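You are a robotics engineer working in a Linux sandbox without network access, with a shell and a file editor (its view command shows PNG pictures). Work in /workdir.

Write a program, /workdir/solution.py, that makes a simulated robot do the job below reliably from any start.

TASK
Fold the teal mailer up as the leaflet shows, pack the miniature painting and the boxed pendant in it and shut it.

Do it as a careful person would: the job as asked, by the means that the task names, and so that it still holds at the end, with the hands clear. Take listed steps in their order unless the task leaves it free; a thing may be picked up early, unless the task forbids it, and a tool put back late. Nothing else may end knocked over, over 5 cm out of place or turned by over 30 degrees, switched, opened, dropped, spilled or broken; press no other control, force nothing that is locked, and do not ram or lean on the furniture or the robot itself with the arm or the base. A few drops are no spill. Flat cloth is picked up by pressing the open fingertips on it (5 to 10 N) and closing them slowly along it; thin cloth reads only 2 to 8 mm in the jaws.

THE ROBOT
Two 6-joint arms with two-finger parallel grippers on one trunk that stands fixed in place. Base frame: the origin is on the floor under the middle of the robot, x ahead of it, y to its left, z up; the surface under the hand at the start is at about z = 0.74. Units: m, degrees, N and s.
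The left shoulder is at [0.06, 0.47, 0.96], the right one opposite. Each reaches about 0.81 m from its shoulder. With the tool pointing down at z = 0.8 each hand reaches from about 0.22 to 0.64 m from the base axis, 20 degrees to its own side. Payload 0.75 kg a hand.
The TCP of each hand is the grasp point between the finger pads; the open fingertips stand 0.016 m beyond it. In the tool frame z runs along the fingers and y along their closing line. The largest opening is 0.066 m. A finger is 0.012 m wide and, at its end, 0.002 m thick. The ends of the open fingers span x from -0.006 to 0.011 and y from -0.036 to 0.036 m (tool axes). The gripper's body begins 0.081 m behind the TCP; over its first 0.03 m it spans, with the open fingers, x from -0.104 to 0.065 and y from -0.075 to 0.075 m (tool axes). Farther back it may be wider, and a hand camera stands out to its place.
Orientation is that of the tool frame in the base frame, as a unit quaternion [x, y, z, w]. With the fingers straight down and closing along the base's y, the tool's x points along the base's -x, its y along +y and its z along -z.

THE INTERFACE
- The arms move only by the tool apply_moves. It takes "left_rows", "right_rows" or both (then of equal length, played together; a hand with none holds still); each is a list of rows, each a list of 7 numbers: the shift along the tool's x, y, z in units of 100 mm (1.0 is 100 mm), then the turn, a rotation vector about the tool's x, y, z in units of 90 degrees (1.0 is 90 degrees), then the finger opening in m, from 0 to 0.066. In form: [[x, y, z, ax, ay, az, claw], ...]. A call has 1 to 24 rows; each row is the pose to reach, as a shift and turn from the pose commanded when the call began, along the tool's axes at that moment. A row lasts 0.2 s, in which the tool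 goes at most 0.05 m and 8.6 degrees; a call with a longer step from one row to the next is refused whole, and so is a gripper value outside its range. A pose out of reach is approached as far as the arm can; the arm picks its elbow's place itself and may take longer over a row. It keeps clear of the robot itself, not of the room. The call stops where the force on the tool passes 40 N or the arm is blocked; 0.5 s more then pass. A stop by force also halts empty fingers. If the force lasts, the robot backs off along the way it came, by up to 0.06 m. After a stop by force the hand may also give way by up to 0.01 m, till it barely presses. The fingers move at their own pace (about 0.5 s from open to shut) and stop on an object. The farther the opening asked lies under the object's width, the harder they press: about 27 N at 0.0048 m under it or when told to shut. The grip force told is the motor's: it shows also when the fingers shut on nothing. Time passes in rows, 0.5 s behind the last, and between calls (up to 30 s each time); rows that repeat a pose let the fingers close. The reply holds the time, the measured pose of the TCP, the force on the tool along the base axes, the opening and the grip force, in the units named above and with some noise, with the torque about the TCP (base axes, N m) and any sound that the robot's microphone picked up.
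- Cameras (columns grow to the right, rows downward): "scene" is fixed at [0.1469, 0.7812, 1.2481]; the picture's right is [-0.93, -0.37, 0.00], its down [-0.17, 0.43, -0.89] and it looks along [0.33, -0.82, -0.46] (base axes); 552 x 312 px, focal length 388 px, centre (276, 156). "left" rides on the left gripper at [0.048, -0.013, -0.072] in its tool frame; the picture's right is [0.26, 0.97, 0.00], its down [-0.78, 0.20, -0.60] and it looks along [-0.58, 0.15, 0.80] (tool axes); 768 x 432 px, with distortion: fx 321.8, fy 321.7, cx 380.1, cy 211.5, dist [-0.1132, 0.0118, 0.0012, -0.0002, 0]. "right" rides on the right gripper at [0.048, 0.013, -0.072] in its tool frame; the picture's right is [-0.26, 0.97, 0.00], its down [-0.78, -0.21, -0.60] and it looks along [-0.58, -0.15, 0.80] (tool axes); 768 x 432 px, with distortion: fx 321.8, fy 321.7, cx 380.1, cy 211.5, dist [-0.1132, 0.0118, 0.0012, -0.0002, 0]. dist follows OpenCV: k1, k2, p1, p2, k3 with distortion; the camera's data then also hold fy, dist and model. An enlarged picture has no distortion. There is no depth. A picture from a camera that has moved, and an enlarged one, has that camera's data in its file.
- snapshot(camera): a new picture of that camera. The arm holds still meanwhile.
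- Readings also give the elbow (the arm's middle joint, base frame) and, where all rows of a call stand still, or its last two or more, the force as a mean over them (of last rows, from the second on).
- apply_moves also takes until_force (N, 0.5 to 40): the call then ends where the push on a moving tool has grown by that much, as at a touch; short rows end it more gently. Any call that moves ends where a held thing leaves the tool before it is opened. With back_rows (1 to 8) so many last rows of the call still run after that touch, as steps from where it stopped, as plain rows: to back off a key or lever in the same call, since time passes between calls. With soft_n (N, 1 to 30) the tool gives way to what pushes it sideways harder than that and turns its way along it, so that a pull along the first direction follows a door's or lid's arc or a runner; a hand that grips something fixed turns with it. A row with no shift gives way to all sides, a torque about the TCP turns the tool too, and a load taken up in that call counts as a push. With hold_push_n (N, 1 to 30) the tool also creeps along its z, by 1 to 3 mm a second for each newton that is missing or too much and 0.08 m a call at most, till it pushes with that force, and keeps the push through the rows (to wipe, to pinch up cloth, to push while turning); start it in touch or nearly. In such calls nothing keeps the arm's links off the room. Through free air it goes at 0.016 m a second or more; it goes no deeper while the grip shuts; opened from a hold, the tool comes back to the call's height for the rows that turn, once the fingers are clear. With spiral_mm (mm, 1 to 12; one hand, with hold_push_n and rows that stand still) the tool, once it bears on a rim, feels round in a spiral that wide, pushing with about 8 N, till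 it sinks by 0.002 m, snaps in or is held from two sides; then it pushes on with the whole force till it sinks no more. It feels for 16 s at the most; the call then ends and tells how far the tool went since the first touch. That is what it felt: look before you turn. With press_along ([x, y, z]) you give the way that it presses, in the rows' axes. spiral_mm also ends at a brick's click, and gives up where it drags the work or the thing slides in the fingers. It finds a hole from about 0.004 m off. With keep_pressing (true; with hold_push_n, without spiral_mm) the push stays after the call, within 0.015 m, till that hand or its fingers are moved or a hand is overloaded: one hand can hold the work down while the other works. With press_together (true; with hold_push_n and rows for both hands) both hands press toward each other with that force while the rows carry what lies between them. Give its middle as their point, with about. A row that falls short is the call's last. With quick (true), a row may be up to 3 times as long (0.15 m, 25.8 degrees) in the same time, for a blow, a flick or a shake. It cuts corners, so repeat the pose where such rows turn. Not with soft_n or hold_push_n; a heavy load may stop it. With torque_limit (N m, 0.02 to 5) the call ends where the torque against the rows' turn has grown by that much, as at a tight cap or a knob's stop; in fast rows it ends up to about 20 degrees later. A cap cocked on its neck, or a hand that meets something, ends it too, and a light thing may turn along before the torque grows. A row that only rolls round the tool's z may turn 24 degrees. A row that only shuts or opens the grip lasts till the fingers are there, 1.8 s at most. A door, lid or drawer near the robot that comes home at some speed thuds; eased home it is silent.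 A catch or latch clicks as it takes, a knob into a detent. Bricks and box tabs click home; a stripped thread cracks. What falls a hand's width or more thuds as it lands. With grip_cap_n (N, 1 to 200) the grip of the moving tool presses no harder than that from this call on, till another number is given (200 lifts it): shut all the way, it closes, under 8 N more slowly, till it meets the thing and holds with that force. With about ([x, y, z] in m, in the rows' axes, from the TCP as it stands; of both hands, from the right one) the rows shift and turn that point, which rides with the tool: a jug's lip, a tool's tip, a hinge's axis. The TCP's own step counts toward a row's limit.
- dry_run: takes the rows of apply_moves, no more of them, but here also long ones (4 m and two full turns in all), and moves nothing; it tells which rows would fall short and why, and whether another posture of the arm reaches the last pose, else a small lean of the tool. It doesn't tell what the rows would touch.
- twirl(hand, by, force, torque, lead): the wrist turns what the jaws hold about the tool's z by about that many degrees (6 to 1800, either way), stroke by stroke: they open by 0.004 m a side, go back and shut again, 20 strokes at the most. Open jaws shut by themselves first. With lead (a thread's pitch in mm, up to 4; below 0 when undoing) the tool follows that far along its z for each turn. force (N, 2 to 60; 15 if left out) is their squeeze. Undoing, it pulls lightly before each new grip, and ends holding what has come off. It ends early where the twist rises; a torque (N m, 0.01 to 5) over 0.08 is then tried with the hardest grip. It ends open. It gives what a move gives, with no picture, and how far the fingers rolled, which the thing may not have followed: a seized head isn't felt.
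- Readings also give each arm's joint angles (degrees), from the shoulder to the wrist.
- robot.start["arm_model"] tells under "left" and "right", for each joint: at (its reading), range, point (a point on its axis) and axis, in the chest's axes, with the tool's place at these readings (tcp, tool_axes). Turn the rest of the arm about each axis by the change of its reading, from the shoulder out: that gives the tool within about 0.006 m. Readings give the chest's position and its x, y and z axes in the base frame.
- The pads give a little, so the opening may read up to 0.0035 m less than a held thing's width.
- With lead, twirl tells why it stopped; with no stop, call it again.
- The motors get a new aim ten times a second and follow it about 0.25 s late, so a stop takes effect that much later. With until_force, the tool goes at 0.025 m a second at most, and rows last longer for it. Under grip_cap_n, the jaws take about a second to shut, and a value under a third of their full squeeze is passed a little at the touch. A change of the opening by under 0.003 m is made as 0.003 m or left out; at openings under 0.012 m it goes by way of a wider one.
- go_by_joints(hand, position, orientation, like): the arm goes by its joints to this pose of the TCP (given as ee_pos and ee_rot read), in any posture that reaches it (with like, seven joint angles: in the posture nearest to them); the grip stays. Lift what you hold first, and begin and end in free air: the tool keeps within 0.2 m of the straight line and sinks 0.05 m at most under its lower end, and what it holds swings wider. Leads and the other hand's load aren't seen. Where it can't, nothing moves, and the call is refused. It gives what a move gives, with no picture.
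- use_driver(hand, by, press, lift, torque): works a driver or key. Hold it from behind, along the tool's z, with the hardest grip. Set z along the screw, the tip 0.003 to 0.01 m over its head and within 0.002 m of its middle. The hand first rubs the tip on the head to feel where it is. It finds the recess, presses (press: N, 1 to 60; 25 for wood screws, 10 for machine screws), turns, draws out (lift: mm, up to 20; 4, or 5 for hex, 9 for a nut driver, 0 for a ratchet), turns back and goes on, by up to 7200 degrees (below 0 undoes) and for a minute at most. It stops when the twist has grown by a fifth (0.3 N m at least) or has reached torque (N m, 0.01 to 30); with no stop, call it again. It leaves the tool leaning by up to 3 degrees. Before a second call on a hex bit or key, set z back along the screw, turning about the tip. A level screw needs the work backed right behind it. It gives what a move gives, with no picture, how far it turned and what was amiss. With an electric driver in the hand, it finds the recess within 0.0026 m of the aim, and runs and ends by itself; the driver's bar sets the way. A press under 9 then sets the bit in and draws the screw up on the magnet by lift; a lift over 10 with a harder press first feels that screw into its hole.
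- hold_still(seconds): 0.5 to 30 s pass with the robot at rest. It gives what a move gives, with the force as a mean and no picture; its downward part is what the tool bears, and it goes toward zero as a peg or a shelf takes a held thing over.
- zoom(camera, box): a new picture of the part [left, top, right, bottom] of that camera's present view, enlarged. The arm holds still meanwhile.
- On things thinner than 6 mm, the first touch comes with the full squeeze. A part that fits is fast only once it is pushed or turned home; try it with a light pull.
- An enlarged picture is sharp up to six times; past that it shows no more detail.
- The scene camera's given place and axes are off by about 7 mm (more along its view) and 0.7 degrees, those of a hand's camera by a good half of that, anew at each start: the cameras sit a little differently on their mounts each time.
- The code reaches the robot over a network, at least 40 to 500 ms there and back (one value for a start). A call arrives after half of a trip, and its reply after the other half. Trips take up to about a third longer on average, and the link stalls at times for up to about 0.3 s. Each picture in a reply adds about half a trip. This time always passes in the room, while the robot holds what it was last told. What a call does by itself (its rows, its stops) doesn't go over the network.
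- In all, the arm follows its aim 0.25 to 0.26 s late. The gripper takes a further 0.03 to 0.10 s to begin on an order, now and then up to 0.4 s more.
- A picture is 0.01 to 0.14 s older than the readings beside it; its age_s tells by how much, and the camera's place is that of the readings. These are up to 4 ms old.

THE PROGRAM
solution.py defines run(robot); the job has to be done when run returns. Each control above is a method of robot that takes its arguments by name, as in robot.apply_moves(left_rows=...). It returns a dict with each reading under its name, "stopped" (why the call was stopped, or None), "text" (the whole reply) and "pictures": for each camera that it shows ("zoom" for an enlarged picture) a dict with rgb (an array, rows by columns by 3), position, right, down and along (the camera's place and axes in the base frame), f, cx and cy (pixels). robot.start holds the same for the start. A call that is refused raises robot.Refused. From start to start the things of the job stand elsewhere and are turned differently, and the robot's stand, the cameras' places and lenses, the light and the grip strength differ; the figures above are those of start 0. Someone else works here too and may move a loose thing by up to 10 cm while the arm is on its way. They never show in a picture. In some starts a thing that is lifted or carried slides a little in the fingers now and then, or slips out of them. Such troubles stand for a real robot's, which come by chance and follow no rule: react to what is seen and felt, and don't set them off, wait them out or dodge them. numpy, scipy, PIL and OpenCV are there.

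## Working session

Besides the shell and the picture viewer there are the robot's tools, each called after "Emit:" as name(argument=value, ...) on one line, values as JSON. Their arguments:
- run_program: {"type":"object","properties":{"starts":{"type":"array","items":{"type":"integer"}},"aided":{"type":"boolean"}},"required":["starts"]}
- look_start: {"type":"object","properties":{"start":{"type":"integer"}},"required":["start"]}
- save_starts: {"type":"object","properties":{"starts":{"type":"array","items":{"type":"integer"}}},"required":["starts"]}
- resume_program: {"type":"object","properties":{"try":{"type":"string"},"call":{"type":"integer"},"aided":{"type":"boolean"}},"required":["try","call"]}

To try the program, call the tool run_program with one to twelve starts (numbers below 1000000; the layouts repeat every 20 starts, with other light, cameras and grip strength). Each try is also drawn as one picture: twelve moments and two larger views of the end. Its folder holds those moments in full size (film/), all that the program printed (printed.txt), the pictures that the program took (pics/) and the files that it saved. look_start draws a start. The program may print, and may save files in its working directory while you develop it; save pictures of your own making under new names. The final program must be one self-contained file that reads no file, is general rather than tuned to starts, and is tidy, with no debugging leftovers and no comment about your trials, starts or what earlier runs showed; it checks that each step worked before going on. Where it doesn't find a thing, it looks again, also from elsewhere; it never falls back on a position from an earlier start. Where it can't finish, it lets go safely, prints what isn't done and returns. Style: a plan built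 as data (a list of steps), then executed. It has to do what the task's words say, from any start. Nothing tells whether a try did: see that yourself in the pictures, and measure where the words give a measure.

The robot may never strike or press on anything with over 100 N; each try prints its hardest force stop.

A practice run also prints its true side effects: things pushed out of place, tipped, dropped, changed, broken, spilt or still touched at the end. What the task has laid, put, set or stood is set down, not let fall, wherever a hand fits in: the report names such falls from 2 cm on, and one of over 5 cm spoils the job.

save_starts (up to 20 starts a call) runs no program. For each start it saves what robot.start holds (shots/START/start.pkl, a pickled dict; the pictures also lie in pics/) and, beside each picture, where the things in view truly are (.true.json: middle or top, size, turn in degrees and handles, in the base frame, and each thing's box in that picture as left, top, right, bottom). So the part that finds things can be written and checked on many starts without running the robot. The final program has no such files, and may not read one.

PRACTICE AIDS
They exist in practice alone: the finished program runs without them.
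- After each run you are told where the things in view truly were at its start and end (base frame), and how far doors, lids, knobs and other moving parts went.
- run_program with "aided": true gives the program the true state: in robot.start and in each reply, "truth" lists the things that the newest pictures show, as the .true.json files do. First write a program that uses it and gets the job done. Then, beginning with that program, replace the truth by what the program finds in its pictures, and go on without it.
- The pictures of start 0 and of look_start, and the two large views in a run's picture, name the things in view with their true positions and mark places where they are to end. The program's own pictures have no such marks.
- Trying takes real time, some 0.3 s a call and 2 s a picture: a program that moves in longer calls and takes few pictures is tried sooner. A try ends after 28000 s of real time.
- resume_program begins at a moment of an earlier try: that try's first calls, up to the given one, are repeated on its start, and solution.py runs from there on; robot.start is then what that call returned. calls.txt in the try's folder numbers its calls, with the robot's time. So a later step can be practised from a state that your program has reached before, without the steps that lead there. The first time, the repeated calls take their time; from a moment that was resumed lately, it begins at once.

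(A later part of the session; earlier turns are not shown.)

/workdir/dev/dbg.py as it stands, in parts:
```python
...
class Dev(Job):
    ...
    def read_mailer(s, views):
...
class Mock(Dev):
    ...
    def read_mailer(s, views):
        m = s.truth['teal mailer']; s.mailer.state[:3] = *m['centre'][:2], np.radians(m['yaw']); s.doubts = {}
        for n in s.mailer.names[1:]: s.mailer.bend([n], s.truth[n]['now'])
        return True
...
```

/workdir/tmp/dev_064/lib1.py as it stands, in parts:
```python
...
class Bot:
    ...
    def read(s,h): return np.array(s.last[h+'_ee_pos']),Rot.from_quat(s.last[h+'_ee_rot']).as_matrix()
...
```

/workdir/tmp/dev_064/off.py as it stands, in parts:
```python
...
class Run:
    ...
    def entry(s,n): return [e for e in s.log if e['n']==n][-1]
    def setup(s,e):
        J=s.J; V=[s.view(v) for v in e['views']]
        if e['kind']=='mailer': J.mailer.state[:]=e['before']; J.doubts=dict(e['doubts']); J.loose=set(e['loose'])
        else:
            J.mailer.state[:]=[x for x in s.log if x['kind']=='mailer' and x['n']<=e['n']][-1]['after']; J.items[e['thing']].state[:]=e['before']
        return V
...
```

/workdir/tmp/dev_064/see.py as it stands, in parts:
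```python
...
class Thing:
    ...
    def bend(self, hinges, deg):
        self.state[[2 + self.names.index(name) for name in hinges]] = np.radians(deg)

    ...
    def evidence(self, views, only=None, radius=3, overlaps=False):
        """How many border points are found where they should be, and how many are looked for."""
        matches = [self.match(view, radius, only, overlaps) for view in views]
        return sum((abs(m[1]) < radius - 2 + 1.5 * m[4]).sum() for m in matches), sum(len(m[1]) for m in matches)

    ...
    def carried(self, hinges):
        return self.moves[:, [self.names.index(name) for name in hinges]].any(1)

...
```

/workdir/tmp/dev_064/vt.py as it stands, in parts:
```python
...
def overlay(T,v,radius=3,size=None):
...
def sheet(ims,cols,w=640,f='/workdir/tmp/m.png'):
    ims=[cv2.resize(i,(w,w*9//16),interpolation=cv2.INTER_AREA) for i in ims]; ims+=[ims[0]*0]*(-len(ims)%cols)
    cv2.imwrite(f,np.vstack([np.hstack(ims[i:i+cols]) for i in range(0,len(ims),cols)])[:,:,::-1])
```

```bash
cd /workdir && cat dev/bench.py
```

```text
ARM_SPREAD = np.r_[np.radians([2, 1, 1, 3.5, 2, 2]), np.repeat([0.004, 0.005, 0.004, 0.007], 3)]
SCENE_SPREAD = np.r_[np.full(12, 1e-4), np.repeat([0.008, 0.012], 3)]
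# For the right hand: fingertip (x, distance to its side, height), the camera's heading, where to and how far it leans.
SURVEY_POSES = [((0.32, 0.14, 0.17), 15, 270, 0), ((0.32, 0.15, 0.10), 0, 270, 45), ((0.35, 0.19, 0.10), 75, 345, 45),
                ((0.42, 0.19, 0.14), 165, 180, 45), ((0.46, 0.23, 0.17), 195, 255, 45)]
LOOKOUTS = [(0.32, 0.20, 0.17), (0.28, 0.21, 0.12), (0.38, 0.24, 0.20)]
SIDE_LOOKOUT = (0.32, 0.26, 0.17)
ITEM_LOOKOUTS = [(0.30, 0.28, 0.20), (0.30, 0.42, 0.20), (0.42, 0.34, 0.20)]
ALL_OVER = list(product((0.3, 0.48), (-0.45, -0.27, -0.09, 0.09, 0.27, 0.45)))
REACHING_IN = (270, 19, 90)
# Ways to keep the mailer in place with one hand: its lean, its opening, how hard it presses down, and its way to the
# spot, which is the last point.
HOLDS = {'front': ((49, 36, 175), 0.0, 22, [(100, 0, 110), (6, 22, 60), (6, 22, 12), (6, 22, 3)]),
         'middle': ((-40, 4, 56), 0.0, 22, [(120, -10, 120), (2, -4, 80), (2, -4, 12), (2, -4, 3)]),
         'wall': ((12, 39, 137), 0.0, 22, [(160, -15, 120), (122, -12, 50), (122, -12, 12), (122, -12, 3)]),
         'inside': ((-35, 10, 89), 0.0, 22, [(190, -22, 130), (56, -24, 90), (46, -10, 12), (46, -10, 3)]),
         'box': ((270, 17, 90), 0.05, 22, [(130, -40, 150), (9, -24, 90), (9, -3, 12), (9, 0, 3)]),
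         'behind': ((30, 62, 108), 0.0, 0, [(170, 70, 100), (100, 85, 55), (8, 70, 45), (8, 56, 45)])}
CELL, CORNER = 0.004, np.array([0.1, -0.62])


def beside(hand, x, y, z):
    return np.array([x, -hand.side * y, TABLE + z])


def leaning(camera, toward, by):
    """Tool axes: fingers down, the camera at this heading, then the whole leant over."""
    return turn(heading(toward + 90), by) @ yawed(camera) @ np.diag([1, -1, -1.0])


def facing(tip, target):
    """Tool axes at which the camera sees the target clear of the fingers."""
    back = tip - target
    toward = np.degrees(np.arctan2(back[1], back[0]))
    return leaning(toward, toward, np.degrees(np.arccos(unit(back)[2])) - 6)


class Frame:
    """The mailer's axes for one hand, in mm and degrees: x toward that hand's side, y toward the lid."""

    def __init__(self, mailer, side):
        self.mailer, self.side = mailer, side

    @property
    def axes(self):
        return yawed(self.mailer.yaw) * [self.side, 1, 1]

    def along(self, *vector):
        return self.axes @ np.ravel(vector)

    def at(self, *point):
        return self.mailer.centre + self.along(*point) / 1000

    def local(self, point):
        return self.axes.T @ (point - self.mailer.centre) * 1000

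    def lean(self, toward, by, camera):
        return self.axes @ leaning(camera, toward, by) * [1, self.side, 1]

    def tool(self, line, back, aside, camera):
        """Closing along this heading, leant back toward it and aside (+90), the camera on that side (1) or not (-1)."""
        return (self.axes @ yawed(line) @ turn([0, 1, 0], back) @ turn([1, 0, 0], -aside) @ leaning(90 * camera, 0, 0)
                * [1, self.side, 1])


class Bench(Arms):
    """The arms, and what the cameras tell of the things before them."""

    def __init__(self, robot):
        super().__init__(robot)
        self.mailer = Thing('mailer', teal, 3, mailer_parts(), cut=True)
        self.items = {item.name: item for item in (Item('miniature painting', purple, 51, 76, 17),
                                                   Item('boxed pendant', pink, 52, 52, 18))}
        for hand in self.hands.values():
            hand.box = Frame(self.mailer, hand.side)
        self.scene_trim = np.zeros(18)
        self.overview = View(robot.start['pictures']['scene'], self.scene_trim)
        self.holder = self.holding = None   # the hand that pins the mailer, and how
        self.watching = set()   # hands that wait at a lookout
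        self.loose = set()      # hinges that may drift
        self.doubts = {}        # hinges that have been worked: the angles that they may now have
        self.fresh = False      # whether nothing has moved since the last look

    def play(self, paths, **options):
        self.watching -= set(paths)
        self.fresh = False
        super().play(paths, **options)

    def withdraw(self, *hands, lookout=LOOKOUTS[0], target=None):
        target = self.mailer.centre * [1, 0.5, 1] + [0.02, 0, 0.03] if target is None else target
        moves = []
        for hand in hands:
            hand.finger, hand.squeeze = 0, 0.0
            tip = beside(hand, *lookout)
            moves.append((hand, tip, facing(tip, target), OPEN))
        if moves:
            self.fly(*moves)
        self.watching |= set(hands)

    def watch_side(self, hand):
        self.withdraw(hand, lookout=SIDE_LOOKOUT, target=hand.box.at(130, 0, 0))

    def release(self):
        hand, self.holder = self.holder, None
        if hand:
            self.go(hand, (None,), *[(hand.box.at(point),) for point in HOLDS[self.holding][3][2::-1]])
            self.withdraw(hand)

    def hand_view(self, hand):
        return View(self.take(self.robot.snapshot(camera=hand.name))['pictures'][hand.name], hand.trim, hand)

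    def scene_view(self, thing, margin):
        """The scene camera's picture, enlarged round this thing."""
        uv = self.overview.pixels(thing.placed(thing.rims))
        pad = margin * self.overview.f / np.linalg.norm(thing.centre - self.overview.place)
        size = np.array(self.overview.rgb.shape[:0:-1])
        low = np.clip(uv.min(0) - pad, 0, size - 50)
        box = [int(v) for v in (*low, *np.clip(uv.max(0) + pad, low + 50, size))]
        return View(self.take(self.robot.zoom(camera='scene', box=box))['pictures']['zoom'], self.scene_trim)

    def find_blank(self, views):
        """Try the blank turned every way, and keep the pose that the first picture bears out best."""
        blank, found = self.mailer, []
        for yaw in range(-270, 90, 45):
            blank.state[:] = 0
            blank.state[:3] = 0.4, 0, np.radians(yaw)
            blank.search(views, 0.24, 0.03, 15, 15)
            blank.search(views[:1], 0.048, 0.008, 18, 3)
            blank.fit(views[:1], self.spread(), (10, 5, 3))
            good, tried = blank.evidence(views[:1])
            found.append((good / max(tried, 100), *blank.state))
            views[0].settle(0)
        share, *blank.state[:] = max(found)
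        blank.state[2] = (blank.state[2] + 1.5 * np.pi) % (2 * np.pi) - 1.5 * np.pi
        return share > 0.65

    def calibrate(self, views):
        """Learn the arms' and cameras' errors from pictures of the flat blank; tell whether they all agree."""
        blank, known = self.mailer, self.mailer.state.copy()
        trims = [(hand.trim, ARM_SPREAD) for hand in self.hands.values()] + [(self.scene_trim, SCENE_SPREAD)]

        def agrees(view):
            good, tried = blank.evidence([view])
            return good > 0.7 * tried > 30

        for view in views:
            blank.search([view], 0.056, 0.008, 12, 3)
            angle, seen_at = known[2] - blank.state[2], blank.centre
            blank.state[:] = known
            view.slip[:] = *(blank.centre + rot_z(angle) @ (view.place - seen_at) - view.place), 0, 0, angle
            view.settle()
            blank.fit([view], np.full(len(known), 1e-4), (30, 20, 12, 6, 3), (0.03, 4))
        clear = [view for view in views if agrees(view)]
        if len(clear) < 7:
            return False
        blank.fit(clear, self.spread(), (4, 4), (0.005, 1), trims)
        blank.fit(clear, self.spread(), (4, 3), (0.0005, 0.15), trims)
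        for view in views:
            view.settle(None if view in clear else 0)
        blank.fit(views, self.spread(), (8, 4, 3), (0.0005, 0.15), trims)
        self.overview.settle(0)
        sound = [view.side for view in views if agrees(view) and np.linalg.norm(view.slip[:3]) < 0.003]
        return 0 in sound and min(sound.count(side) for side in HAND_OF) >= 4

    def map_table(self, views):
        """Find the table's near edge, and for each place on it how far the bare top goes on."""
        grid = np.dstack([*(np.mgrid[:175, :310] * CELL + CORNER[:, None, None]), np.full((175, 310), TABLE)])
        covered = np.zeros(grid.shape[:2], np.uint8)
        for thing in (self.mailer, *self.items.values()):
            for part in range(len(thing.names)):
                cells = (thing.placed(thing.rims[thing.rims[:, 0] == part])[:, 1::-1] - CORNER[::-1]) / CELL
                cv2.fillConvexPoly(covered, cv2.convexHull(np.int32(cells.round())), 1)
        covered = covered > 0
        near = ~covered & (np.linalg.norm(grid - self.mailer.centre - [0.05, 0, 0], axis=2) < 0.25)
        bare, seen = 0, 1e-6
        for view in views:
            uv = view.pixels(grid)
            r, g, b = (sample(channel, uv) for channel in view.rgb)
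            shown = sample(1 - np.float32(view.machine), uv) > 0.99
            if (shown & near).sum() > 300:
                warmth = (r - b) / (r + g + b + 1)
                weight = shown / ((grid - view.place) ** 2).sum(2)
                bare, seen = bare + weight * (warmth > 0.55 * np.median(warmth[shown & near])), seen + weight
        blocked = cv2.morphologyEx(np.uint8((bare < 0.45 * seen) & ~covered), cv2.MORPH_OPEN, disc(15))
        _, labels, stats, _ = cv2.connectedComponentsWithStats(blocked)
        blocked = (labels > 0) & (stats[labels, cv2.CC_STAT_AREA] > 300)
        self.edge = CORNER[0] + CELL * np.median(blocked[:, 80:230].argmin(0))
        blocked[grid[..., 0] < self.edge + 0.05] = False
        self.room = cv2.distanceTransform(np.uint8(~blocked), cv2.DIST_L2, 5) * CELL

    def room_at(self, points):
        return sample(self.room, ((points[..., :2] - CORNER) / CELL)[..., ::-1])

    def spread(self):
        return np.r_[0.02, 0.02, 0.1, [0.07 if name in self.loose else 0.003 for name in self.mailer.names[1:]]]

    def doubt(self, hinges, expected, options):
        """Note that these hinges are about to be worked, and at which angles they may end."""
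        self.mailer.bend(hinges, expected)
        self.doubts[tuple(hinges)] = options
        self.loose |= set(hinges)

    def read_mailer(self, views):
        """Bring the mailer's state into line with these pictures, if they show it."""
        mailer, before, slip = self.mailer, self.mailer.state.copy(), (0.001, 0.2)
        open_hinges = [name for hinges in self.doubts for name in hinges]
        sure = ~mailer.carried(open_hinges)
        tipped = [mailer.names.index('back wall')] * bool(5 < mailer['back wall'] < 60)    # the lid outweighs the base
        for search, mailer.lying in product((None, (0.024, 0.004, 8, 2), (0.13, 0.01, 40, 5)), (0, *tipped)):
            if search:
                mailer.search(views, *search)
            mailer.fit(views, self.spread(), (12, 6, 3), slip, only=sure)
            good, tried = mailer.evidence(views, sure)
            if good > 0.6 * tried > 25:
                break
            mailer.state[:], mailer.lying = before, 0
            for view in views:
                view.settle(0)
        else:
            return False
        for hinges in sorted(self.doubts, key=lambda names: mailer.names.index(names[0])):
            open_hinges = [name for name in open_hinges if name not in hinges]
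            mailer.scan(views, hinges, self.doubts[hinges], mailer.carried(hinges) & ~mailer.carried(open_hinges))
        mailer.fit(views, self.spread(), (6, 3), slip)
        self.doubts, mailer.lying = {}, 0
        return True

    def look(self):
        """Find the mailer and its angles anew, from other lookouts too if need be."""
        for again, lookout in enumerate(LOOKOUTS):
            if self.fresh:
                return
            watchers = [hand for hand in self.hands.values() if hand in self.watching]
            if again:
                self.withdraw(*watchers, lookout=lookout)
            views = [self.scene_view(self.mailer, 0.12 if again else 0.04), *map(self.hand_view, watchers)]
            self.fresh = self.read_mailer(views)
        if not self.fresh:
            raise Trouble('the mailer cannot be made out')

    def is_inside(self, item):
        return (abs(self.hands[1].box.local(item.centre)[:2]) < [85, 52]).all()

    def read_item(self, item, views, reach, spots=()):
        """Find the item where it was, or within this reach of there or of these spots, on the table or in the mailer."""
        best = before = 0.6, item.state.copy(), item.floor
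        for spot in (None, before[1][:2], *spots):
            if spot is not None:
                item.state[:2] = spot
                item.search(views, reach, 0.012, item.symmetry / 2, 30)
                item.search(views, 0.012, 0.003, 24, 6)
            item.floor = TABLE + self.mailer.thickness * self.is_inside(item)
            for radii in ((32, 16, 8), (8, 4)):
                item.fit(views, [0.01, 0.01, 0.2], radii, (0.001, 0.2))
                good, tried = item.evidence(views, radius=4)
                for view in views:
                    view.settle(0)
            share = good / max(tried, 50) * min(1, item.cover(views) + 0.3)
            alone = all(np.linalg.norm(item.centre - other.centre) > 0.035 for other in self.items.values() if other is not item)
            if alone and share > best[0]:
                best = share, item.state.copy(), item.floor
            item.state[:] = before[1]
        _, item.state[:], item.floor = best
        return best is not before

    def find(self, item):
        """Look for the item where it was, then all over the table from several places, then in the mailer."""
        before = item.state.copy()
        if self.read_item(item, [self.scene_view(item, 0.12)], 0.12):
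            if np.linalg.norm(item.state[:2] - before[:2]) < 0.02:
                item.state[:] = before
            return
        self.release()
        views, free = [], list(self.hands.values())
        for place in ITEM_LOOKOUTS:
            self.fly(*[(hand, beside(hand, *place), leaning(180, 0, 0), OPEN) for hand in free])
            views += map(self.hand_view, free)
            found = self.read_item(item, views, 0.096, ALL_OVER)
            if found:
                break
        self.withdraw(*free)
        if not found and self.mailer['back wall'] > 45:
            self.fly((free[0], free[0].box.at(125, -60, 120), free[0].box.lean(*REACHING_IN)))
            found = self.peek(free[0], item)
        if not found:
            raise Trouble(f'the {item.name} cannot be found')

    def peek(self, hand, item):
        """Look into the mailer from above; tell whether the item is there."""
        self.fly((hand, hand.box.at(15, -24, 116), hand.box.lean(*REACHING_IN), OPEN))
        if not self.is_inside(item):
            item.state[:2] = self.mailer.state[:2]
        found = self.read_item(item, [self.hand_view(hand)], 0.06)
        self.fly((hand, hand.box.at(100, -50, 140)))
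        self.withdraw(hand)
        return found
```

```bash
cd /workdir && cat dev/core.py dev/dbg.py
```

```text
"""Folds a roll-end mailer, packs two things in it and shuts it, with two soft arms and three cameras."""
import re
from collections import namedtuple
from contextlib import suppress
from itertools import cycle, product

import cv2
import numpy as np
from scipy.spatial.transform import Rotation as Rot

TABLE = 0.74
SIDE = {'left': -1, 'right': 1}
HAND_OF = {-1: 'left', 1: 'right'}
UPPER, FORE, WRIST, KINK = 0.30585, 0.3, 0.19973, np.radians(11.226)
TIP = np.array([0.0025, 0, 0.016])
STIFFNESS = np.array([70, 280, 350, 50, 100, 20.0])
OPEN = 0.066


class Trouble(Exception):
    """A step cannot go on as planned."""


def turn(axis, deg):
    axis = np.array(axis, float)
    return Rot.from_rotvec(axis / np.linalg.norm(axis) * np.radians(deg)).as_matrix()


def rot_z(a):
    c, s = np.cos(a), np.sin(a)
    return np.array([[c, -s, 0], [s, c, 0], [0, 0, 1.0]])


def rot_y(a):
    c, s = np.cos(a), np.sin(a)
    return np.array([[c, 0, s], [0, 1.0, 0], [-s, 0, c]])


def yawed(deg):
    return rot_z(np.radians(deg))


def heading(deg):
    return yawed(deg)[:, 0]


def cos(deg):
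    return np.cos(np.radians(deg))


def sin(deg):
    return np.sin(np.radians(deg))


def shoulder(side):
    return np.array([0.06, -0.47 * side, 0.96])


def rotation(vector):
    return cv2.Rodrigues(np.array(vector, float))[0]


def chain(side, q, trim=np.zeros(12)):
    """TCP place and axes, and a point and direction for each joint's axis.

    An arm's trim holds six joint offsets, its base's shift and turn, and its camera's shift and turn."""
    q = q + trim[:6]
    s, A = shoulder(side) + trim[6:9], rotation(trim[9:12]) @ rot_z(q[0])
    elbow = s + A @ rot_y(q[1] + KINK)[:, 2] * UPPER
    B = A @ rot_y(q[1] + q[2])
    wrist = elbow + B[:, 2] * FORE
    C = B @ rot_z(q[3])
    R = C @ rot_y(q[4]) @ rot_z(q[5])
    return (wrist + R[:, 2] * WRIST, R, np.array([s, s, elbow, wrist, wrist, wrist]),
            np.array([A[:, 2], A[:, 1], A[:, 1], B[:, 2], C[:, 1], R[:, 2]]))


def forward(side, q, trim=np.zeros(12)):
    return chain(side, q, trim)[:2]


def inverse(side, p, R, trim=np.zeros(12)):
    base = rotation(trim[9:12])
    w, R = base.T @ (p - R[:, 2] * WRIST - shoulder(side) - trim[6:9]), base.T @ R
    c = (w @ w - UPPER ** 2 - FORE ** 2) / (2 * UPPER * FORE)
    if c > 0.995:
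        raise Trouble(f'the {HAND_OF[side]} hand cannot reach {p.round(3)}')
    bend = np.arccos(c)
    q0 = np.arctan2(w[1], w[0])
    q1 = np.arctan2(np.hypot(w[0], w[1]), w[2]) - np.arctan2(FORE * np.sin(bend), UPPER + FORE * c) - KINK
    M = (rot_z(q0) @ rot_y(q1 + bend + KINK)).T @ R
    return np.array([q0, q1, bend + KINK, np.arctan2(M[1, 2], M[0, 2]),
                     np.arccos(np.clip(M[2, 2], -1, 1)), np.arctan2(M[2, 1], -M[2, 0])]) - trim[:6]


def friction_lag(q, way):
    """How far each joint trails its command, by the way (-1 to 1) it last moved."""
    load = 0.7 * np.sin(q[1] + KINK) + 0.3 * np.sin(q[1] + q[2])
    rising = np.array([.2, np.interp(load, [.4, .65, .8, .9], [.45, .3, .12, -.25]),
                       np.interp(load, [.4, .65, .85], [.4, .5, 1]), .25, .25, .3])
    falling = np.array([-.2, np.interp(load, [.37, .62, .71, .85], [-.52, -1.05, -1.4, -2]),
                        np.interp(load, [.4, .65, .8, .9], [-.5, -.35, -.15, .15]), -.25, -.3, -.3])
    return np.radians((rising + falling) / 2 + (rising - falling) / 2 * way)


class Hand:
    """One soft arm. Goals are true fingertip poses; commands allow for joint offsets, friction and load."""

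    def __init__(self, side):
        self.side, self.name = side, HAND_OF[side]
        self.trim = np.zeros(18)
        self.way = np.zeros(6)
        self.finger = 0         # the fingertip that goals refer to: -1 or 1 along tool y, 0 for their middle
        self.squeeze = 0.0      # how far the asked opening lies under the expected one
        self.gap = OPEN
        self.load = None        # the thing that it carries

    def read(self, reply):
        R = Rot.from_quat(reply[self.name + '_ee_rot']).as_matrix()
        self.q = inverse(self.side, np.array(reply[self.name + '_ee_pos']), R)
        self.opening = reply[self.name + '_finger_gap']

    def restart(self, command):
        """Take the measured pose as the goal."""
        self.goal, self.push, self.command = self.pose(), np.zeros(3), command

    def pose(self):
        return forward(self.side, self.q, self.trim)

    def joints(self, p, R):
        return inverse(self.side, p, R, self.trim)

    def lead_with(self, R, way):
        """Refer goals to the fingertip that lies this way at these axes."""
        self.finger = int(np.sign(R[:, 1] @ way))

    def lever(self, gap=None):
        return TIP + [0, self.finger * (self.gap if gap is None else gap) / 2, 0]

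    def tip(self):
        p, R = self.pose()
        return p + R @ self.lever()

    def aim(self):
        p, R = self.goal
        return p + R @ self.lever()

    def jacobian(self, q):
        p, R, points, axes = chain(self.side, q)
        return np.cross(axes, p + R @ self.lever() - points)

    def missing_push(self):
        """The further force that would bring the fingertip to its goal."""
        J = self.jacobian(self.q)
        return np.linalg.solve(J.T @ (J / STIFFNESS[:, None]), self.aim() - self.tip())

    def path(self, stops, speed=0.03, spin=6, rest=0):
        """Rows (tip, axes, gap, push) through stops given alike; None keeps a value, but drops a push."""
        last, rows = (self.aim(), self.goal[1], self.gap, self.push), []
        for stop in stops:
            p0, R0, gap0, push0 = last
            p, R, gap, push = (list(stop) + [None] * 3)[:4]
            last = p, R, gap, push = (p0 if p is None else np.array(p, float), R0 if R is None else R,
                                      gap0 if gap is None else gap, np.zeros(3) if push is None else np.array(push, float))
            twist = Rot.from_matrix(R0.T @ R).as_rotvec()
            n = max(1, int(np.ceil(max(np.linalg.norm(p - p0) / speed, np.degrees(np.linalg.norm(twist)) / spin,
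                                       np.linalg.norm((push - push0) * [1, 1, .25]) / 1.3))))
            rows += [(p0 + (p - p0) * t, R0 @ rotation(twist * t), gap0 + (gap - gap0) * t,
                      push0 + (push - push0) * t) for t in np.arange(1, n + 1) / n]
        return rows + rows[-1:] * rest

    def swing(self, p=None, R=None, gap=None):
        """Like path, through free air, turning the way that the joints allow."""
        p0 = self.aim()
        p, R, gap = p0 if p is None else p, self.goal[1] if R is None else R, self.gap if gap is None else gap
        qa, qb = self.joints(*self.goal), self.joints(p - R @ self.lever(gap), R)
        n = 1 + int(max(np.degrees(np.abs(qb - qa)[[0, 3, 4, 5]]).max() / 6, np.linalg.norm(p - p0) / 0.03))
        return self.path([(p0 + (p - p0) * t, forward(self.side, qa + (qb - qa) * t, self.trim)[1],
                           self.gap + (gap - self.gap) * t) for t in np.arange(1, n + 1) / n], 0.035, 7)

    def states(self, rows):
        out, way = [], self.way
        before = self.joints(*self.goal)
        for p, R, gap, push in rows:
            goal = (p - R @ self.lever(gap), R)
            q = self.joints(*goal)
            way, before = np.clip(way + np.degrees(q - before) / 0.15, -1, 1), q
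            out.append((q + friction_lag(q, way) + self.jacobian(q) @ push / STIFFNESS, gap, way, goal, push))
        return out

    def rows(self, states):
        origin, axes = forward(self.side, self.command)
        out = []
        for command, gap, *_ in states:
            p, R = forward(self.side, command)
            out.append([*map(float, axes.T @ (p - origin) * 10),
                        *map(float, Rot.from_matrix(axes.T @ R).as_rotvec() / (np.pi / 2)),
                        float(np.clip(gap - self.squeeze, 0, OPEN))])
        return out


class Arms:
    """Plays fingertip paths on one hand or both."""

    def __init__(self, robot):
        self.robot = robot
        self.hands = {side: Hand(side) for side in HAND_OF}
        self.clicks = 0
        self.take(robot.start)
        for hand in self.hands.values():
            hand.restart(hand.q)

    def take(self, reply):
        self.clicks += len(re.findall(r'^heard:.*click', reply.get('text', ''), re.M))
        for hand in self.hands.values():
            if hand.name + '_ee_pos' in reply:
                hand.read(reply)
        return reply

    def dwell(self, seconds):
        self.take(self.robot.hold_still(seconds=seconds))

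    def play(self, paths, **options):
        n = max(map(len, paths.values()))
        states = {hand: hand.states(rows + rows[-1:] * (n - len(rows))) for hand, rows in paths.items()}
        i = stops = 0
        while i < n:
            rows = {hand.name + '_rows': hand.rows(s[i:i + 24]) for hand, s in states.items()}
            reply = self.take(self.robot.apply_moves(**rows, **options))
            why = str(reply['stopped'] or '')
            i = min(n, i + (int(re.search(r'row (\d+)', why)[1]) if 'left the tool' in why else 24))
            for hand, s in states.items():
                hand.command, hand.gap, hand.way, hand.goal, hand.push = s[i - 1]
                if why:
                    hand.command = hand.q
                if hand.load and hand.opening < hand.load.width - 0.01:
                    hand.load.state[:2] = hand.tip()[:2]
                    why, hand.load = f'the {hand.load.name} slipped out of the fingers', None
            if why and 'left the tool' not in why or 'out of reach' in reply['text']:
                for hand in self.hands.values():
                    if why and hand in states or re.search(rf'{hand.name} hand(\)| out of reach)', reply['text']):
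                        hand.restart(hand.q)
                raise Trouble(why or 'a pose was out of reach')
            i -= bool(why) and i == n and stops < 3
            stops += bool(why)

    def go(self, hand, *stops, speed=0.03, spin=6, rest=0, **options):
        self.play({hand: hand.path(stops, speed, spin, rest)}, **options)

    def fly(self, *moves):
        """Each move is (hand, tip, axes, gap), through free air; what the hand trails by is then allowed for."""
        self.play({hand: hand.swing(*target) for hand, *target in moves})
        for hand, *_ in moves:
            hand.command = hand.command + 0.7 * (hand.q + friction_lag(hand.q, hand.way) - hand.command)



# ---------------- development only ----------------
import pickle, os, time
np.set_printoptions(suppress=True, precision=1, linewidth=200)
LOCAL = __name__ == 'sol'
DQ6 = None
def short(n): return ''.join(w[0] for w in n.split())
class Spy:
    def __init__(s, robot): s.r, s.start, s.Refused, s.n, s.job = robot, robot.start, robot.Refused, 0, None
    def __getattr__(s, name):
        def call(**kw):
            r = getattr(s.r, name)(**kw); s.n += 1; s.job.after(name, r); return r
        return call
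class Dev(Job):
    def __init__(s, robot):
        s.f = open('log.txt', 'w'); s.truth = {}; s.stamp = {}; s.t = robot.start['clock']; s.vlog = []; s.last = {}; s.at = {}
        spy = Spy(robot); spy.job = s; super().__init__(spy); s.after('start', robot.start)
    def log(s, *a): print(f'{s.robot.n:4d} {s.t:5.0f}', *a, file=s.f, flush=True)
    def after(s, name, r):
        s.t = r.get('clock', s.t)
        for t in r.get('truth', []):
            n = t['name'].replace('teal mailer ', ''); s.truth[n] = t; s.stamp[n] = s.robot.n
        extra = [x for x in r.get('text', '').split('\n') if x and not x.startswith(('left_', 'right_', 'chest', 'clock', 'stops so far', 'taken')) and 'joints allow' not in x and 'times; it has' not in x]
        if extra and name != 'start': s.log('NOTE', extra)
    def true(s, only=None):
        T = s.truth
        if 'teal mailer' not in T: return ''
        m = T['teal mailer']
        return f"[{m['centre'][0]*1000:.0f} {m['centre'][1]*1000:.0f} {m['yaw']:.0f}{' TILT %s' % m['tilt'] if m.get('tilt') else ''}] " + ' '.join(f"{short(n)}={t['now']:.0f}" for n, t in sorted(T.items()) if 'now' in t and abs(t['now']) > 1.5 and (only is None or abs(t['now'] - only.get(n, 0)) > 1.5))
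    def play(s, paths, **k):
        try: super().play(paths, **k)
        finally:
            o = ''
            for h in paths:
                if h is not s.holder: B = h.box; o += f" {h.name[0]} {B.local(h.aim()).round()} e{(B.local(h.tip()) - B.local(h.aim())).round(1)} g{h.opening*1000:.0f}" + (f" f{(B.axes.T @ h.push).round()}" if h.push.any() else '')
            m = s.truth.get('teal mailer')
            for h in paths:
                a = [s.truth.get(n, {}).get('now', 0) for n in side_hinges(h)]; p = h.box.local(h.tip())
                if h is not s.holder and a[0] > 60 and 55 < p[2] < 85 and 60 < p[0] < 100 and abs(p[1] + 4) < 9 and h.finger:
                    k = np.array([88.3 + 58.9 * cos(a[0]) + 7 * cos(a[0] + a[1]), 1.5 + 58.9 * sin(a[0]) + 7 * sin(a[0] + a[1])]); d = p[::2] - k
                    o += f" r{d @ [cos(sum(a)), sin(sum(a))]:.1f} n{d @ [sin(sum(a)), -cos(sum(a))]:.1f}"
            for n in s.items:
                if m and n in s.truth:
                    p = (yawed(-m['yaw']) @ np.subtract(s.truth[n]['centre'], m['centre']) * 1000).round()
                    if abs(p[0]) < 90 and abs(p[1]) < 60 and abs(p - s.at.get(n, 0)).max() > 1.5: o += f' {n[0]}{p}'; s.at[n] = p
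            s.log('  mv', o.replace('.', '', 0), s.true(s.last)); s.last = {n: t['now'] for n, t in s.truth.items() if 'now' in t}
    def keep(s, kind, thing, views, before, extra):
        s.vlog.append(dict(kind=kind, n=s.robot.n, thing=thing.name, before=before, after=thing.state.copy(), truth=dict(s.truth), views=[dict(n=v.n, side=v.side, q=v.q) for v in views if hasattr(v, 'n')], **extra))
    def hand_view(s, hand):
        v = super().hand_view(hand); v.n = s.robot.n; return v
    def scene_view(s, thing, margin):
        v = super().scene_view(thing, margin); v.n = s.robot.n; return v
    def calibrate(s, views):
        ok = super().calibrate(views); s.log('CAL', ok, [f'{a}/{b}' for a, b in (s.mailer.evidence([v]) for v in views)], [np.degrees(h.trim[:6]) for h in s.hands.values()]); return ok
    def straighten_front_wall(s, side): s.log('SUB front'); super().straighten_front_wall(side)
    def straighten_back_wall(s, side): s.log('SUB back'); super().straighten_back_wall(side)
    def straighten_lid(s, side): s.log('SUB lid'); super().straighten_lid(side)
    def choose_places(s):
        super().choose_places(); s.log('PLACES', s.lead, s.edge, {k: v * [1000, 1000, 57.3] for k, v in s.places.items()})
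        cv2.imwrite('room.png', np.uint8(np.clip(s.room * 2500, 0, 255))[::-1, ::-1])
    def read_mailer(s, views):
        M = s.mailer; before, doubts, loose = M.state.copy(), dict(s.doubts), set(s.loose); ok = super().read_mailer(views)
        s.keep('mailer', M, views, before, dict(doubts=doubts, loose=loose, ok=ok)); o = ''
        if 'teal mailer' in s.truth:
            m = s.truth['teal mailer']; o = f"off {(M.state[:3] - [*m['centre'][:2], np.radians(m['yaw'])]) * [1000, 1000, 57.3]}"
            for n in M.names[1:]:
                if n in s.truth and s.stamp[n] > s.robot.n - len(views) and abs(M[n] - s.truth[n]['now']) > 2.5:
                    o += f" {short(n)} {M[n]:.0f}/{s.truth[n]['now']:.0f}"
                    if abs(M[n] - s.truth[n]['now']) > 9 and 'wall top' not in n and 'inner' not in n: o += '!!'; FIX and M.bend([n], s.truth[n]['now'])
        s.log('LOOK', ok, [f'{a}/{b}' for a, b in (M.evidence([v]) for v in views)], M.state[:3] * [1000, 1000, 57.3], ' '.join(f'{short(n)}={M[n]:.0f}' for h in doubts for n in h), o); return ok
    def read_item(s, item, views, reach, spots=()):
        before = item.state.copy(); ok = super().read_item(item, views, reach, spots); t = s.truth.get(item.name)
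        s.keep('item', item, views, before, dict(reach=reach, ok=ok))
        s.log('ITEM', item.name, ok, [f'{a}/{b}' for a, b in (item.evidence([v], radius=4) for v in views)], item.state * [1000, 1000, 57.3], t and (np.array(t['centre']) * 1000, t['yaw'], t.get('tilt'))); return ok
    def save(s, k):
        name = lambda h: h and h.side
        S = dict(k=k, n=s.robot.n, hands={a: {x: y for x, y in h.__dict__.items() if x not in ('box', 'load')} for a, h in s.hands.items()}, holder=name(s.holder), watching=[h.side for h in s.watching],
                 state={t.name: (t.state, t.floor) for t in (s.mailer, *s.items.values())}, slots={i.name: v for i, v in s.slots.items()}, picture=s.overview.picture,
                 plain={x: getattr(s, x) for x in ('scene_trim', 'loose', 'doubts', 'edge', 'room', 'surveyed', 'lead', 'holding', 'places', 'clicks_before', 'clicks', 'dragged', 'truth', 'stamp') if hasattr(s, x)})
        pickle.dump(S, open(f'state{k}.pkl', 'wb')); pickle.dump(s.vlog, open('views.pkl', 'wb'))
    def load(s, f):
        S = pickle.load(open(f, 'rb')); s.__dict__.update(S['plain']); s.robot.n = S['n']
        for a, h in s.hands.items(): h.__dict__.update(S['hands'][a])
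        s.holder, s.watching = s.hands.get(S['holder']), {s.hands[a] for a in S['watching']}; s.slots = {s.items[n]: v for n, v in S['slots'].items()}
        for t in (s.mailer, *s.items.values()): t.state[:], t.floor = S['state'][t.name]
        s.overview = View(S['picture'], s.scene_trim); return S['k']
class Mock(Dev):
    def hand_view(s, hand): return None
    def scene_view(s, thing, margin): return None
    def read_mailer(s, views):
        m = s.truth['teal mailer']; s.mailer.state[:3] = *m['centre'][:2], np.radians(m['yaw']); s.doubts = {}
        for n in s.mailer.names[1:]: s.mailer.bend([n], s.truth[n]['now'])
        return True
    def read_item(s, item, views, reach, spots=()):
        t = s.truth[item.name]; item.state[:] = *t['centre'][:2], np.radians(t['yaw']); item.floor = TABLE + .003 * (abs(s.hands[1].box.local(item.centre)[:2]) < [85, 52]).all(); return True
    def survey(s):
        s.read_mailer(0); [s.read_item(i, 0, 0) for i in s.items.values()]; s.edge = .2; x, y = np.mgrid[:175, :310] * CELL + CORNER[:, None, None]
        s.room = np.float32(np.maximum(0, eval(os.environ.get('ROOM', '.68-x')))); s.withdraw(*s.hands.values()); s.choose_places(); s.surveyed = True
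        print(s.lead, {k: v * [1000, 1000, 57.3] for k, v in s.places.items()})
    def seat_side(s, hand, R):
        super().seat_side(hand, R); s.clicks += 1
    def save(s, k): pass
def run(robot):
    global FIX
    FIX = False
    if LOCAL: robot.start['pictures'] = {'scene': dict(rgb=np.zeros((312, 552, 3)), f=388, position=[0, 0, 1], right=X, down=Y, along=Z, cx=0, cy=0)}
    elif robot.start['clock'] > 1: robot.start.setdefault('pictures', {})['scene'] = pickle.load(open('/workdir/state.pkl', 'rb'))['picture']
    job, plan, first = (Mock if LOCAL else Dev)(robot), make_plan(), 0; t0 = time.time(); notes = []
    if robot.start['clock'] > 1 and not LOCAL: first = job.load('/workdir/state.pkl')
    if 'experiment' in globals(): return experiment(job)
    def note(*a): job.log('TROUBLE', *a); notes.append(' '.join(map(str, a))[:110])
    globals()['print'], out = (lambda *a, **k: __builtins_print(*a, **k) if k or LOCAL and a[0] in (1, -1) else note(*a)), __builtins_print
    try:
        for k, step in enumerate(plan[:int(os.environ.get('TO', UPTO))]):
            if k < first or 0 < k < int(os.environ.get('FROM', 0)): continue
            count = [0]
            def act(job, *a, step=step): count[0] += 1; job.log('ACT', step.text); getattr(job, step.action[0].__name__)(*a)
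            first_ = [f._replace(action=(getattr(type(job), f.action[0].__name__), *f.action[1:])) for f in step.first]
            ok = job.carry_out(step._replace(action=(act, *step.action[1:]), first=first_))
            job.log('STEP', k + 1, step.text, ok, f'x{count[0]}', job.true()); job.save(k + 1)
            if count[0] > 1 + (k == 3) or not ok: notes.append(f'{step.text} x{count[0]} {ok}')
            if LOCAL: out(k + 1, step.text, ok, f'x{count[0]}', job.true()[:150]); robot.report(''); os.environ.get('DRAW') and robot.draw(k + 1)
            if not ok and step.needed: job.recover(); break
    except Exception:
        import traceback; notes.append(traceback.format_exc()[-500:]); job.save(99)
    out(f'step {k + 1}, {job.t:.0f} s, real {time.time() - t0:.0f} s;', ' | '.join(notes[:8]))
import builtins
__builtins_print = builtins.print
```

```bash
cd /workdir && cat dev/off.py tmp/t13.py && cat tmp/A.txt && grep -n "front ear" -A14 runs/064_start22/log.txt | sed -n 1,75p | cut -c1-200
```

```text
# offline replay of logged looks:  exec(open('/workdir/dev/off.py').read()); R=Run('048_start6')
exec(open('/workdir/dev/vt.py').read()); exec(open('/workdir/dev/bench.py').read())
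import json,os
def short(n): return ''.join(w[0] for w in n.split())
class Run:
    def __init__(s,name):
        s.d=d=f'/workdir/runs/{name}'; s.name=name; s.log=pickle.load(open(d+'/views.pkl','rb'))
        S=pickle.load(open(max(glob.glob(d+'/state*.pkl'),key=os.path.getmtime),'rb'))
        calls=[int(l.split()[0]) for l in open(d+'/calls.txt') if l.split()[3] in('snapshot','zoom')]
        pics=sorted((p for p in glob.glob(d+'/pics/*.png') if not os.path.basename(p).startswith('000')),key=lambda p:int(os.path.basename(p).split('_')[0]))
        s.pic=dict(zip(calls,pics)); s.trim={a:h['trim'] for a,h in S['hands'].items()}; s.trim[0]=S['plain']['scene_trim']; s.S=S
        J=s.J=Bench.__new__(Bench); J.mailer=Thing('mailer',teal,3,mailer_parts(),cut=True)
        J.items={i.name:i for i in(Item('miniature painting',purple,51,76,17),Item('boxed pendant',pink,52,52,18))}
        J.hands={a:Hand(a) for a in HAND_OF}
        for h in J.hands.values(): h.box=Frame(J.mailer,h.side)
    def view(s,v):
        p=s.pic[v['n']]; P=json.load(open(p[:-3]+'json')); P['rgb']=cv2.imread(p)[...,::-1].copy(); return View(P,s.trim[v['side']],H(v['side'],v['q']))
    def entry(s,n): return [e for e in s.log if e['n']==n][-1]
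    def setup(s,e):
        J=s.J; V=[s.view(v) for v in e['views']]
        if e['kind']=='mailer': J.mailer.state[:]=e['before']; J.doubts=dict(e['doubts']); J.loose=set(e['loose'])
        else:
            J.mailer.state[:]=[x for x in s.log if x['kind']=='mailer' and x['n']<=e['n']][-1]['after']; J.items[e['thing']].state[:]=e['before']
        return V
    def truth(s,e):
        M=s.J.mailer
        for n in M.names[1:]:
            if n in e['truth']: M.bend([n],e['truth'][n]['now'])
exec(open('/workdir/dev/off.py').read())
ims=[]
for a in sys.argv[1:]:
    name,n=a.split(':'); R=Run(name); e=R.entry(int(n)); V=R.setup(e); M=R.J.mailer; R.J.read_mailer(V)
    print(a,{short(k):round(M[k]) for k in M.names[1:] if abs(M[k])>2})
    for v in V: ims.append(overlay(M,v))
sheet(ims,2,640)
'front wall':89,'back wall':90,'left front ear':89,'right front ear':89,'left back ear':89,'right back ear':89,'left outer wall':90,'right outer wall':90,'left wall top':90,'right wall top':90,'left inner wall':89,'right inner wall':89,'left lid wing':95,'right lid wing':95
303: 370   839 ACT fold the right front ear in
304- 371   845   mv  r [200.  -0. 110.] e[-0.1  0.1 -0.6] g0 [363 1 -90] 
305- 372   848   mv  r [163. -81.  50.] e[ 0.3 -0.8 -1.1] g0 [363 1 -90] 
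306- 373   849   mv  r [118. -74.  15.] e[-0.3  0.3  1.6] g0 [363 1 -90] 
307- 374   852   mv  r [ 99. -18.  20.] e[-0.5 -0.   0.5] g0 f[-2.  1.  0.] [363 1 -90] fw=87 rfe=75
308- 375   856   mv  r [ 54. -31.  18.] e[-0.9 -3.2 -1. ] g0 f[-1. -2. -0.] [363 1 -90] fw=78 rfe=157
309- 377   866   mv  r [150. -10.  70.] e[ 0.3  0.2 -1. ] g0 [363 1 -90] rfe=93
310- 378   871   mv  r [260. -43. 170.] e[ 0.7 -1.1 -3.4] g64 [363 1 -90] 
311- 380   871 LOOK True ['234/252', '243/250'] [362.3   0.1 -90. ] fw=79 rfe=-1 off [-0.7 -0.9  0. ] rfe -1/93!! rbe 97/91
312: 380   871 ACT fold the right front ear in
313- 381   877   mv  r [200.   0. 110.] e[0.2 1.4 1.3] g0 [363 1 -90] 
314- 382   880   mv  r [163. -82.  47.] e[ 1.4 -0.  -0.1] g0 [363 1 -90] 
315- 383   881   mv  r [118. -75.  12.] e[-0.2  0.2  1. ] g0 [363 1 -90] 
316- 384   884   mv  r [ 99. -20.  23.] e[-2.  -0.1  1.9] g0 f[-2.  1.  0.] [363 1 -90] 
317- 385   888   mv  r [ 54. -33.  20.] e[-1.5 -2.5 -0.6] g0 f[-1. -2. -0.] [363 1 -90] rfe=158
318- 387   898   mv  r [150. -10.  70.] e[ 0.   0.8 -1.1] g0 [363 1 -90] rfe=95
319- 388   903   mv  r [260. -43. 170.] e[ 0.4 -0.9 -0.8] g66 [363 1 -90] 
320- 390   903 LOOK True ['235/250', '241/248'] [362.5   0.2 -90. ] fw=78 rfe=-1 off [-0.5 -0.8  0. ] rfe -1/95!! rbe 95/91
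321: 390   903 ACT fold the right front ear in
322- 391   909   mv  r [200.  -0. 110.] e[-0.3  2.2  0.6] g0 [363 1 -90] 
323- 392   912   mv  r [163. -82.  47.] e[ 1.4 -0.1 -0.9] g0 [363 1 -90] 
324- 393   913   mv  r [118. -75.  12.] e[-0.7  1.5 -0. ] g0 [363 1 -90] 
325- 394   916   mv  r [ 99. -21.  23.] e[-1.3  0.3  3.5] g0 f[-2.  1.  0.] [363 1 -90] 
326- 395   920   mv  r [ 54. -33.  21.] e[-1.1 -4.1 -0.1] g0 f[-1. -2. -0.] [363 1 -90] rfe=160
327- 397   930   mv  r [150. -10.  70.] e[ 1.  -1.1 -1.6] g0 [363 1 -90] rfe=96
328- 398   936   mv  r [260. -43. 170.] e[ 1.3 -2.4 -1.4] g66 [363 1 -90] 
329- 400   936 LOOK True ['231/249', '244/251'] [362.4   0.1 -90. ] fw=78 rfe=-1 off [-0.6 -0.9 -0. ] rfe -1/96!! rbe 95/91
330: 400   936 ACT fold the right front ear in
331- 401   941   mv  r [200.  -0. 110.] e[-0.3  1.4  1.2] g0 [363 1 -90] 
332- 402   944   mv  r [163. -83.  47.] e[-0.1  0.1 -1. ] g0 [363 0 -90] 
333- 403   945   mv  r [118. -76.  12.] e[-1.2  1.   1.7] g0 [363 0 -90] 
334- 404   948   mv  r [ 99. -21.  23.] e[-1.1 -0.1  0.6] g0 f[-2.  1.  0.] [363 0 -90] 
335- 405   952   mv  r [ 54. -33.  21.] e[-1.4 -4.7 -0.1] g0 f[-1. -2. -0.] [363 0 -90] rfe=161
336- 407   962   mv  r [150. -10.  70.] e[ 0.5 -1.4 -2.2] g0 [363 0 -90] rfe=97
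337- 408   967   mv  r [260. -42. 170.] e[ 1.  -0.7 -1.2] g66 [363 0 -90] 
338- 410   967 LOOK True ['239/245', '261/266'] [362.1   0.2 -89.9] fw=77 rfe=94 off [-0.9  0.2  0.1] rfe 94/97 rbe 95/91
339: 410   967 STEP 14 fold the right front ear in True x4 [363 0 -90] bw=73 fw=77 lfe=-9 rbe=91 rfe=97
340- 410   967 ACT fold the left back ear in
341- 411   973   mv  l [190. -15. 130.] e[ 0.3  2.5 -0.3] g0 [363 0 -90] 
342- 413   980   mv  l [200. -42. 170.] e[-0.1  0.8 -1.2] g64 [363 0 -90] 
343- 416   980 LOOK True ['287/293', '180/184', '288/292'] [362.2  -0.2 -89.9]  off [-0.8 -0.2  0.1]
344- 417   988   mv  r [190. -15. 130.] e[ 0.7 -0.2 -0.7] g0 [363 0 -90] 
345- 418   989   mv  r [ 56. -14.  90.] e[1.6 0.6 2.3] g0 [363 0 -90] 
346- 420   989 LOOK True ['286/295', '179/183'] [362.5  -0.8 -89.9]  off [-0.5 -0.8  0.1]
347- 421   992   mv  r [ 46. -10.  12.] e[-1.1  0.7  1.1] g0 [363 0 -90] 
348- 422   994   mv  r [ 46. -10.   3.] e[-3.2  1.8  2.2] g0 [363 0 -90] 
349- 423   996   mv  r [ 46. -10.   3.] e[-3.3  1.9  0.8] g0 f[  0.   0. -22.] [363 0 -90] 
350- 425   996 LOOK True ['245/266', '156/166'] [363.1  -0.8 -89.8]  off [ 0.1 -0.8  0.2]
351- 426   999   mv  l [200.   0. 110.] e[0.9 1.3 0.9] g0 [363 0 -90] 
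352- 427  1001   mv  l [165.  72.  46.] e[-1.1 -2.2 -0.6] g0 [363 0 -90] 
353- 428  1002   mv  l [120.  70.  11.] e[-2.7 -2.6  0. ] g0 [363 0 -90] 
--
360: 435  1022 ACT fold the left front ear in
361- 436  1028   mv  l [200.  -0. 110.] e[-0.2 -0.6  0.4] g0 [363 1 -90] 
362- 437  1031   mv  l [163. -83.  46.] e[2.2 2.  0.1] g0 [363 1 -90] 
363- 438  1032   mv  l [118. -76.  11.] e[0.4 0.8 0.6] g0 [363 1 -90] 
364- 439  1035   mv  l [ 99. -21.  24.] e[-0.7 -1.3 -0.6] g0 f[-2.  1.  0.] [363 1 -90] fw=87 lfe=75
365- 440  1038   mv  l [ 54. -34.  21.] e[-1.9 -4.7 -1.6] g0 f[-1. -2. -0.] [363 1 -90] fw=77 lfe=159
366- 442  1049   mv  l [150. -10.  70.] e[ 1.3 -0.7 -2.3] g0 [363 1 -90] lfe=94
367- 443  1054   mv  l [261. -43. 170.] e[ 0.3 -2.7 -2.3] g66 [363 1 -90] 
368- 445  1054 LOOK True ['272/303', '261/279'] [362.9  -0.9 -89.9] fw=78 lfe=96 off [-0.1 -1.9  0.1] lbe 97/94
369: 445  1054 STEP 16 fold the left front ear in True x1 [363 1 -90] bw=69 fw=77 lbe=94 lfe=94 rbe=91 rfe=97
370- 446  1054 ITEM miniature painting True ['64/127'] [467.6 319.4  89.4] (array([467., 329., 748.]), -91.0, 0)
371- 446  1054 STEP 17 move the miniature painting out of the way True x0 [363 1 -90] bw=69 fw=77 lbe=94 lfe=94 rbe=91 rfe=97
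372- 447  1054 ITEM boxed pendant False ['8/27'] [ 446.6 -283.5   89.7] (array([ 444., -261.,  749.]), -90.0, 0)
373- 448  1061   mv  r [190. -15. 130.] e[ 0.4 -0.4 -3.2] g0 [363 1 -90] 
374- 450  1068   mv  r [199. -43. 170.] e[-0.3  0.2 -3. ] g64 [363 1 -90] 
375- 452  1075   mv  l [281. -62. 200.] e[ 0.6  1.4 -1.2] g66 r [279. -63. 200.] e[-1.2 -0.7 -0.9] g64 [363 1 -90] 
376- 454  1075 ITEM boxed pendant True ['0/0', '101/104'] [ 445.1 -262.4   89.8] (array([ 444., -261.,  749.]), -90.0, 0)
377- 456  1084   mv  l [201. -42. 170.] e[-0.8 -0.4 -0.1] g66 r [199. -43. 170.] e[ 0.4 -0.5 -0.3] g64 [363 1 -90] 
378- 456  1084 STEP 18 move the boxed pendant out of the way True x0 [363 1 -90] bw=69 fw=77 lbe=94 lfe=94 rbe=91 rfe=97
379- 459  1084 LOOK True ['315/328', '195/199', '186/195'] [362.1   0.  -90. ]  off [-0.9 -1.   0. ]
380- 459  1084 ACT set the front wall upright
381- 461  1094   mv  r [190. -15. 130.] e[0.7 0.2 0.3] g0 [363 1 -90] 
382- 462  1096   mv  r [ 56. -14.  90.] e[ 2.6 -0.8  0.2] g0 [363 1 -90] 
```

```bash
cd /workdir && cat > tmp/t50.py <<'E'
exec(open('/workdir/dev/off.py').read())
name,n=sys.argv[1].split(':'); R=Run(name); e=R.entry(int(n)); V=R.setup(e); M=R.J.mailer; R.J.read_mailer(V)
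h=sys.argv[2]; ims=[]
for a in range(-15,121,6):
    M.bend([h],a); print(a,[M.evidence([v],M.carried([h]),4,True) for v in V])
for a in (-1,93):
    M.bend([h],a)
    for v in V: ims.append(overlay(M,v))
sheet(ims,2,640)
E
python3 tmp/t50.py 064_start22:380 'right front ear'
```

```text
-15 [(np.int64(4), 28), (np.int64(1), 29)]
-9 [(np.int64(4), 24), (np.int64(3), 25)]
-3 [(np.int64(4), 4), (np.int64(16), 29)]
3 [(np.int64(7), 8), (np.int64(10), 17)]
9 [(np.int64(2), 23), (np.int64(10), 40)]
15 [(np.int64(2), 17), (np.int64(10), 42)]
21 [(np.int64(2), 15), (np.int64(11), 44)]
27 [(np.int64(2), 9), (np.int64(10), 43)]
33 [(np.int64(3), 5), (np.int64(10), 39)]
39 [(np.int64(2), 5), (np.int64(10), 32)]
45 [(np.int64(4), 8), (np.int64(10), 32)]
51 [(np.int64(4), 6), (np.int64(10), 26)]
57 [(np.int64(4), 6), (np.int64(12), 28)]
63 [(np.int64(4), 6), (np.int64(13), 27)]
69 [(np.int64(3), 6), (np.int64(18), 35)]
75 [(np.int64(3), 6), (np.int64(21), 36)]
81 [(np.int64(2), 6), (np.int64(22), 36)]
87 [(np.int64(2), 6), (np.int64(16), 29)]
93 [(np.int64(2), 6), (np.int64(20), 29)]
99 [(np.int64(2), 5), (np.int64(6), 19)]
105 [(np.int64(2), 5), (np.int64(6), 19)]
111 [(np.int64(4), 5), (np.int64(4), 19)]
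117 [(np.int64(3), 3), (np.int64(0), 18)]
```

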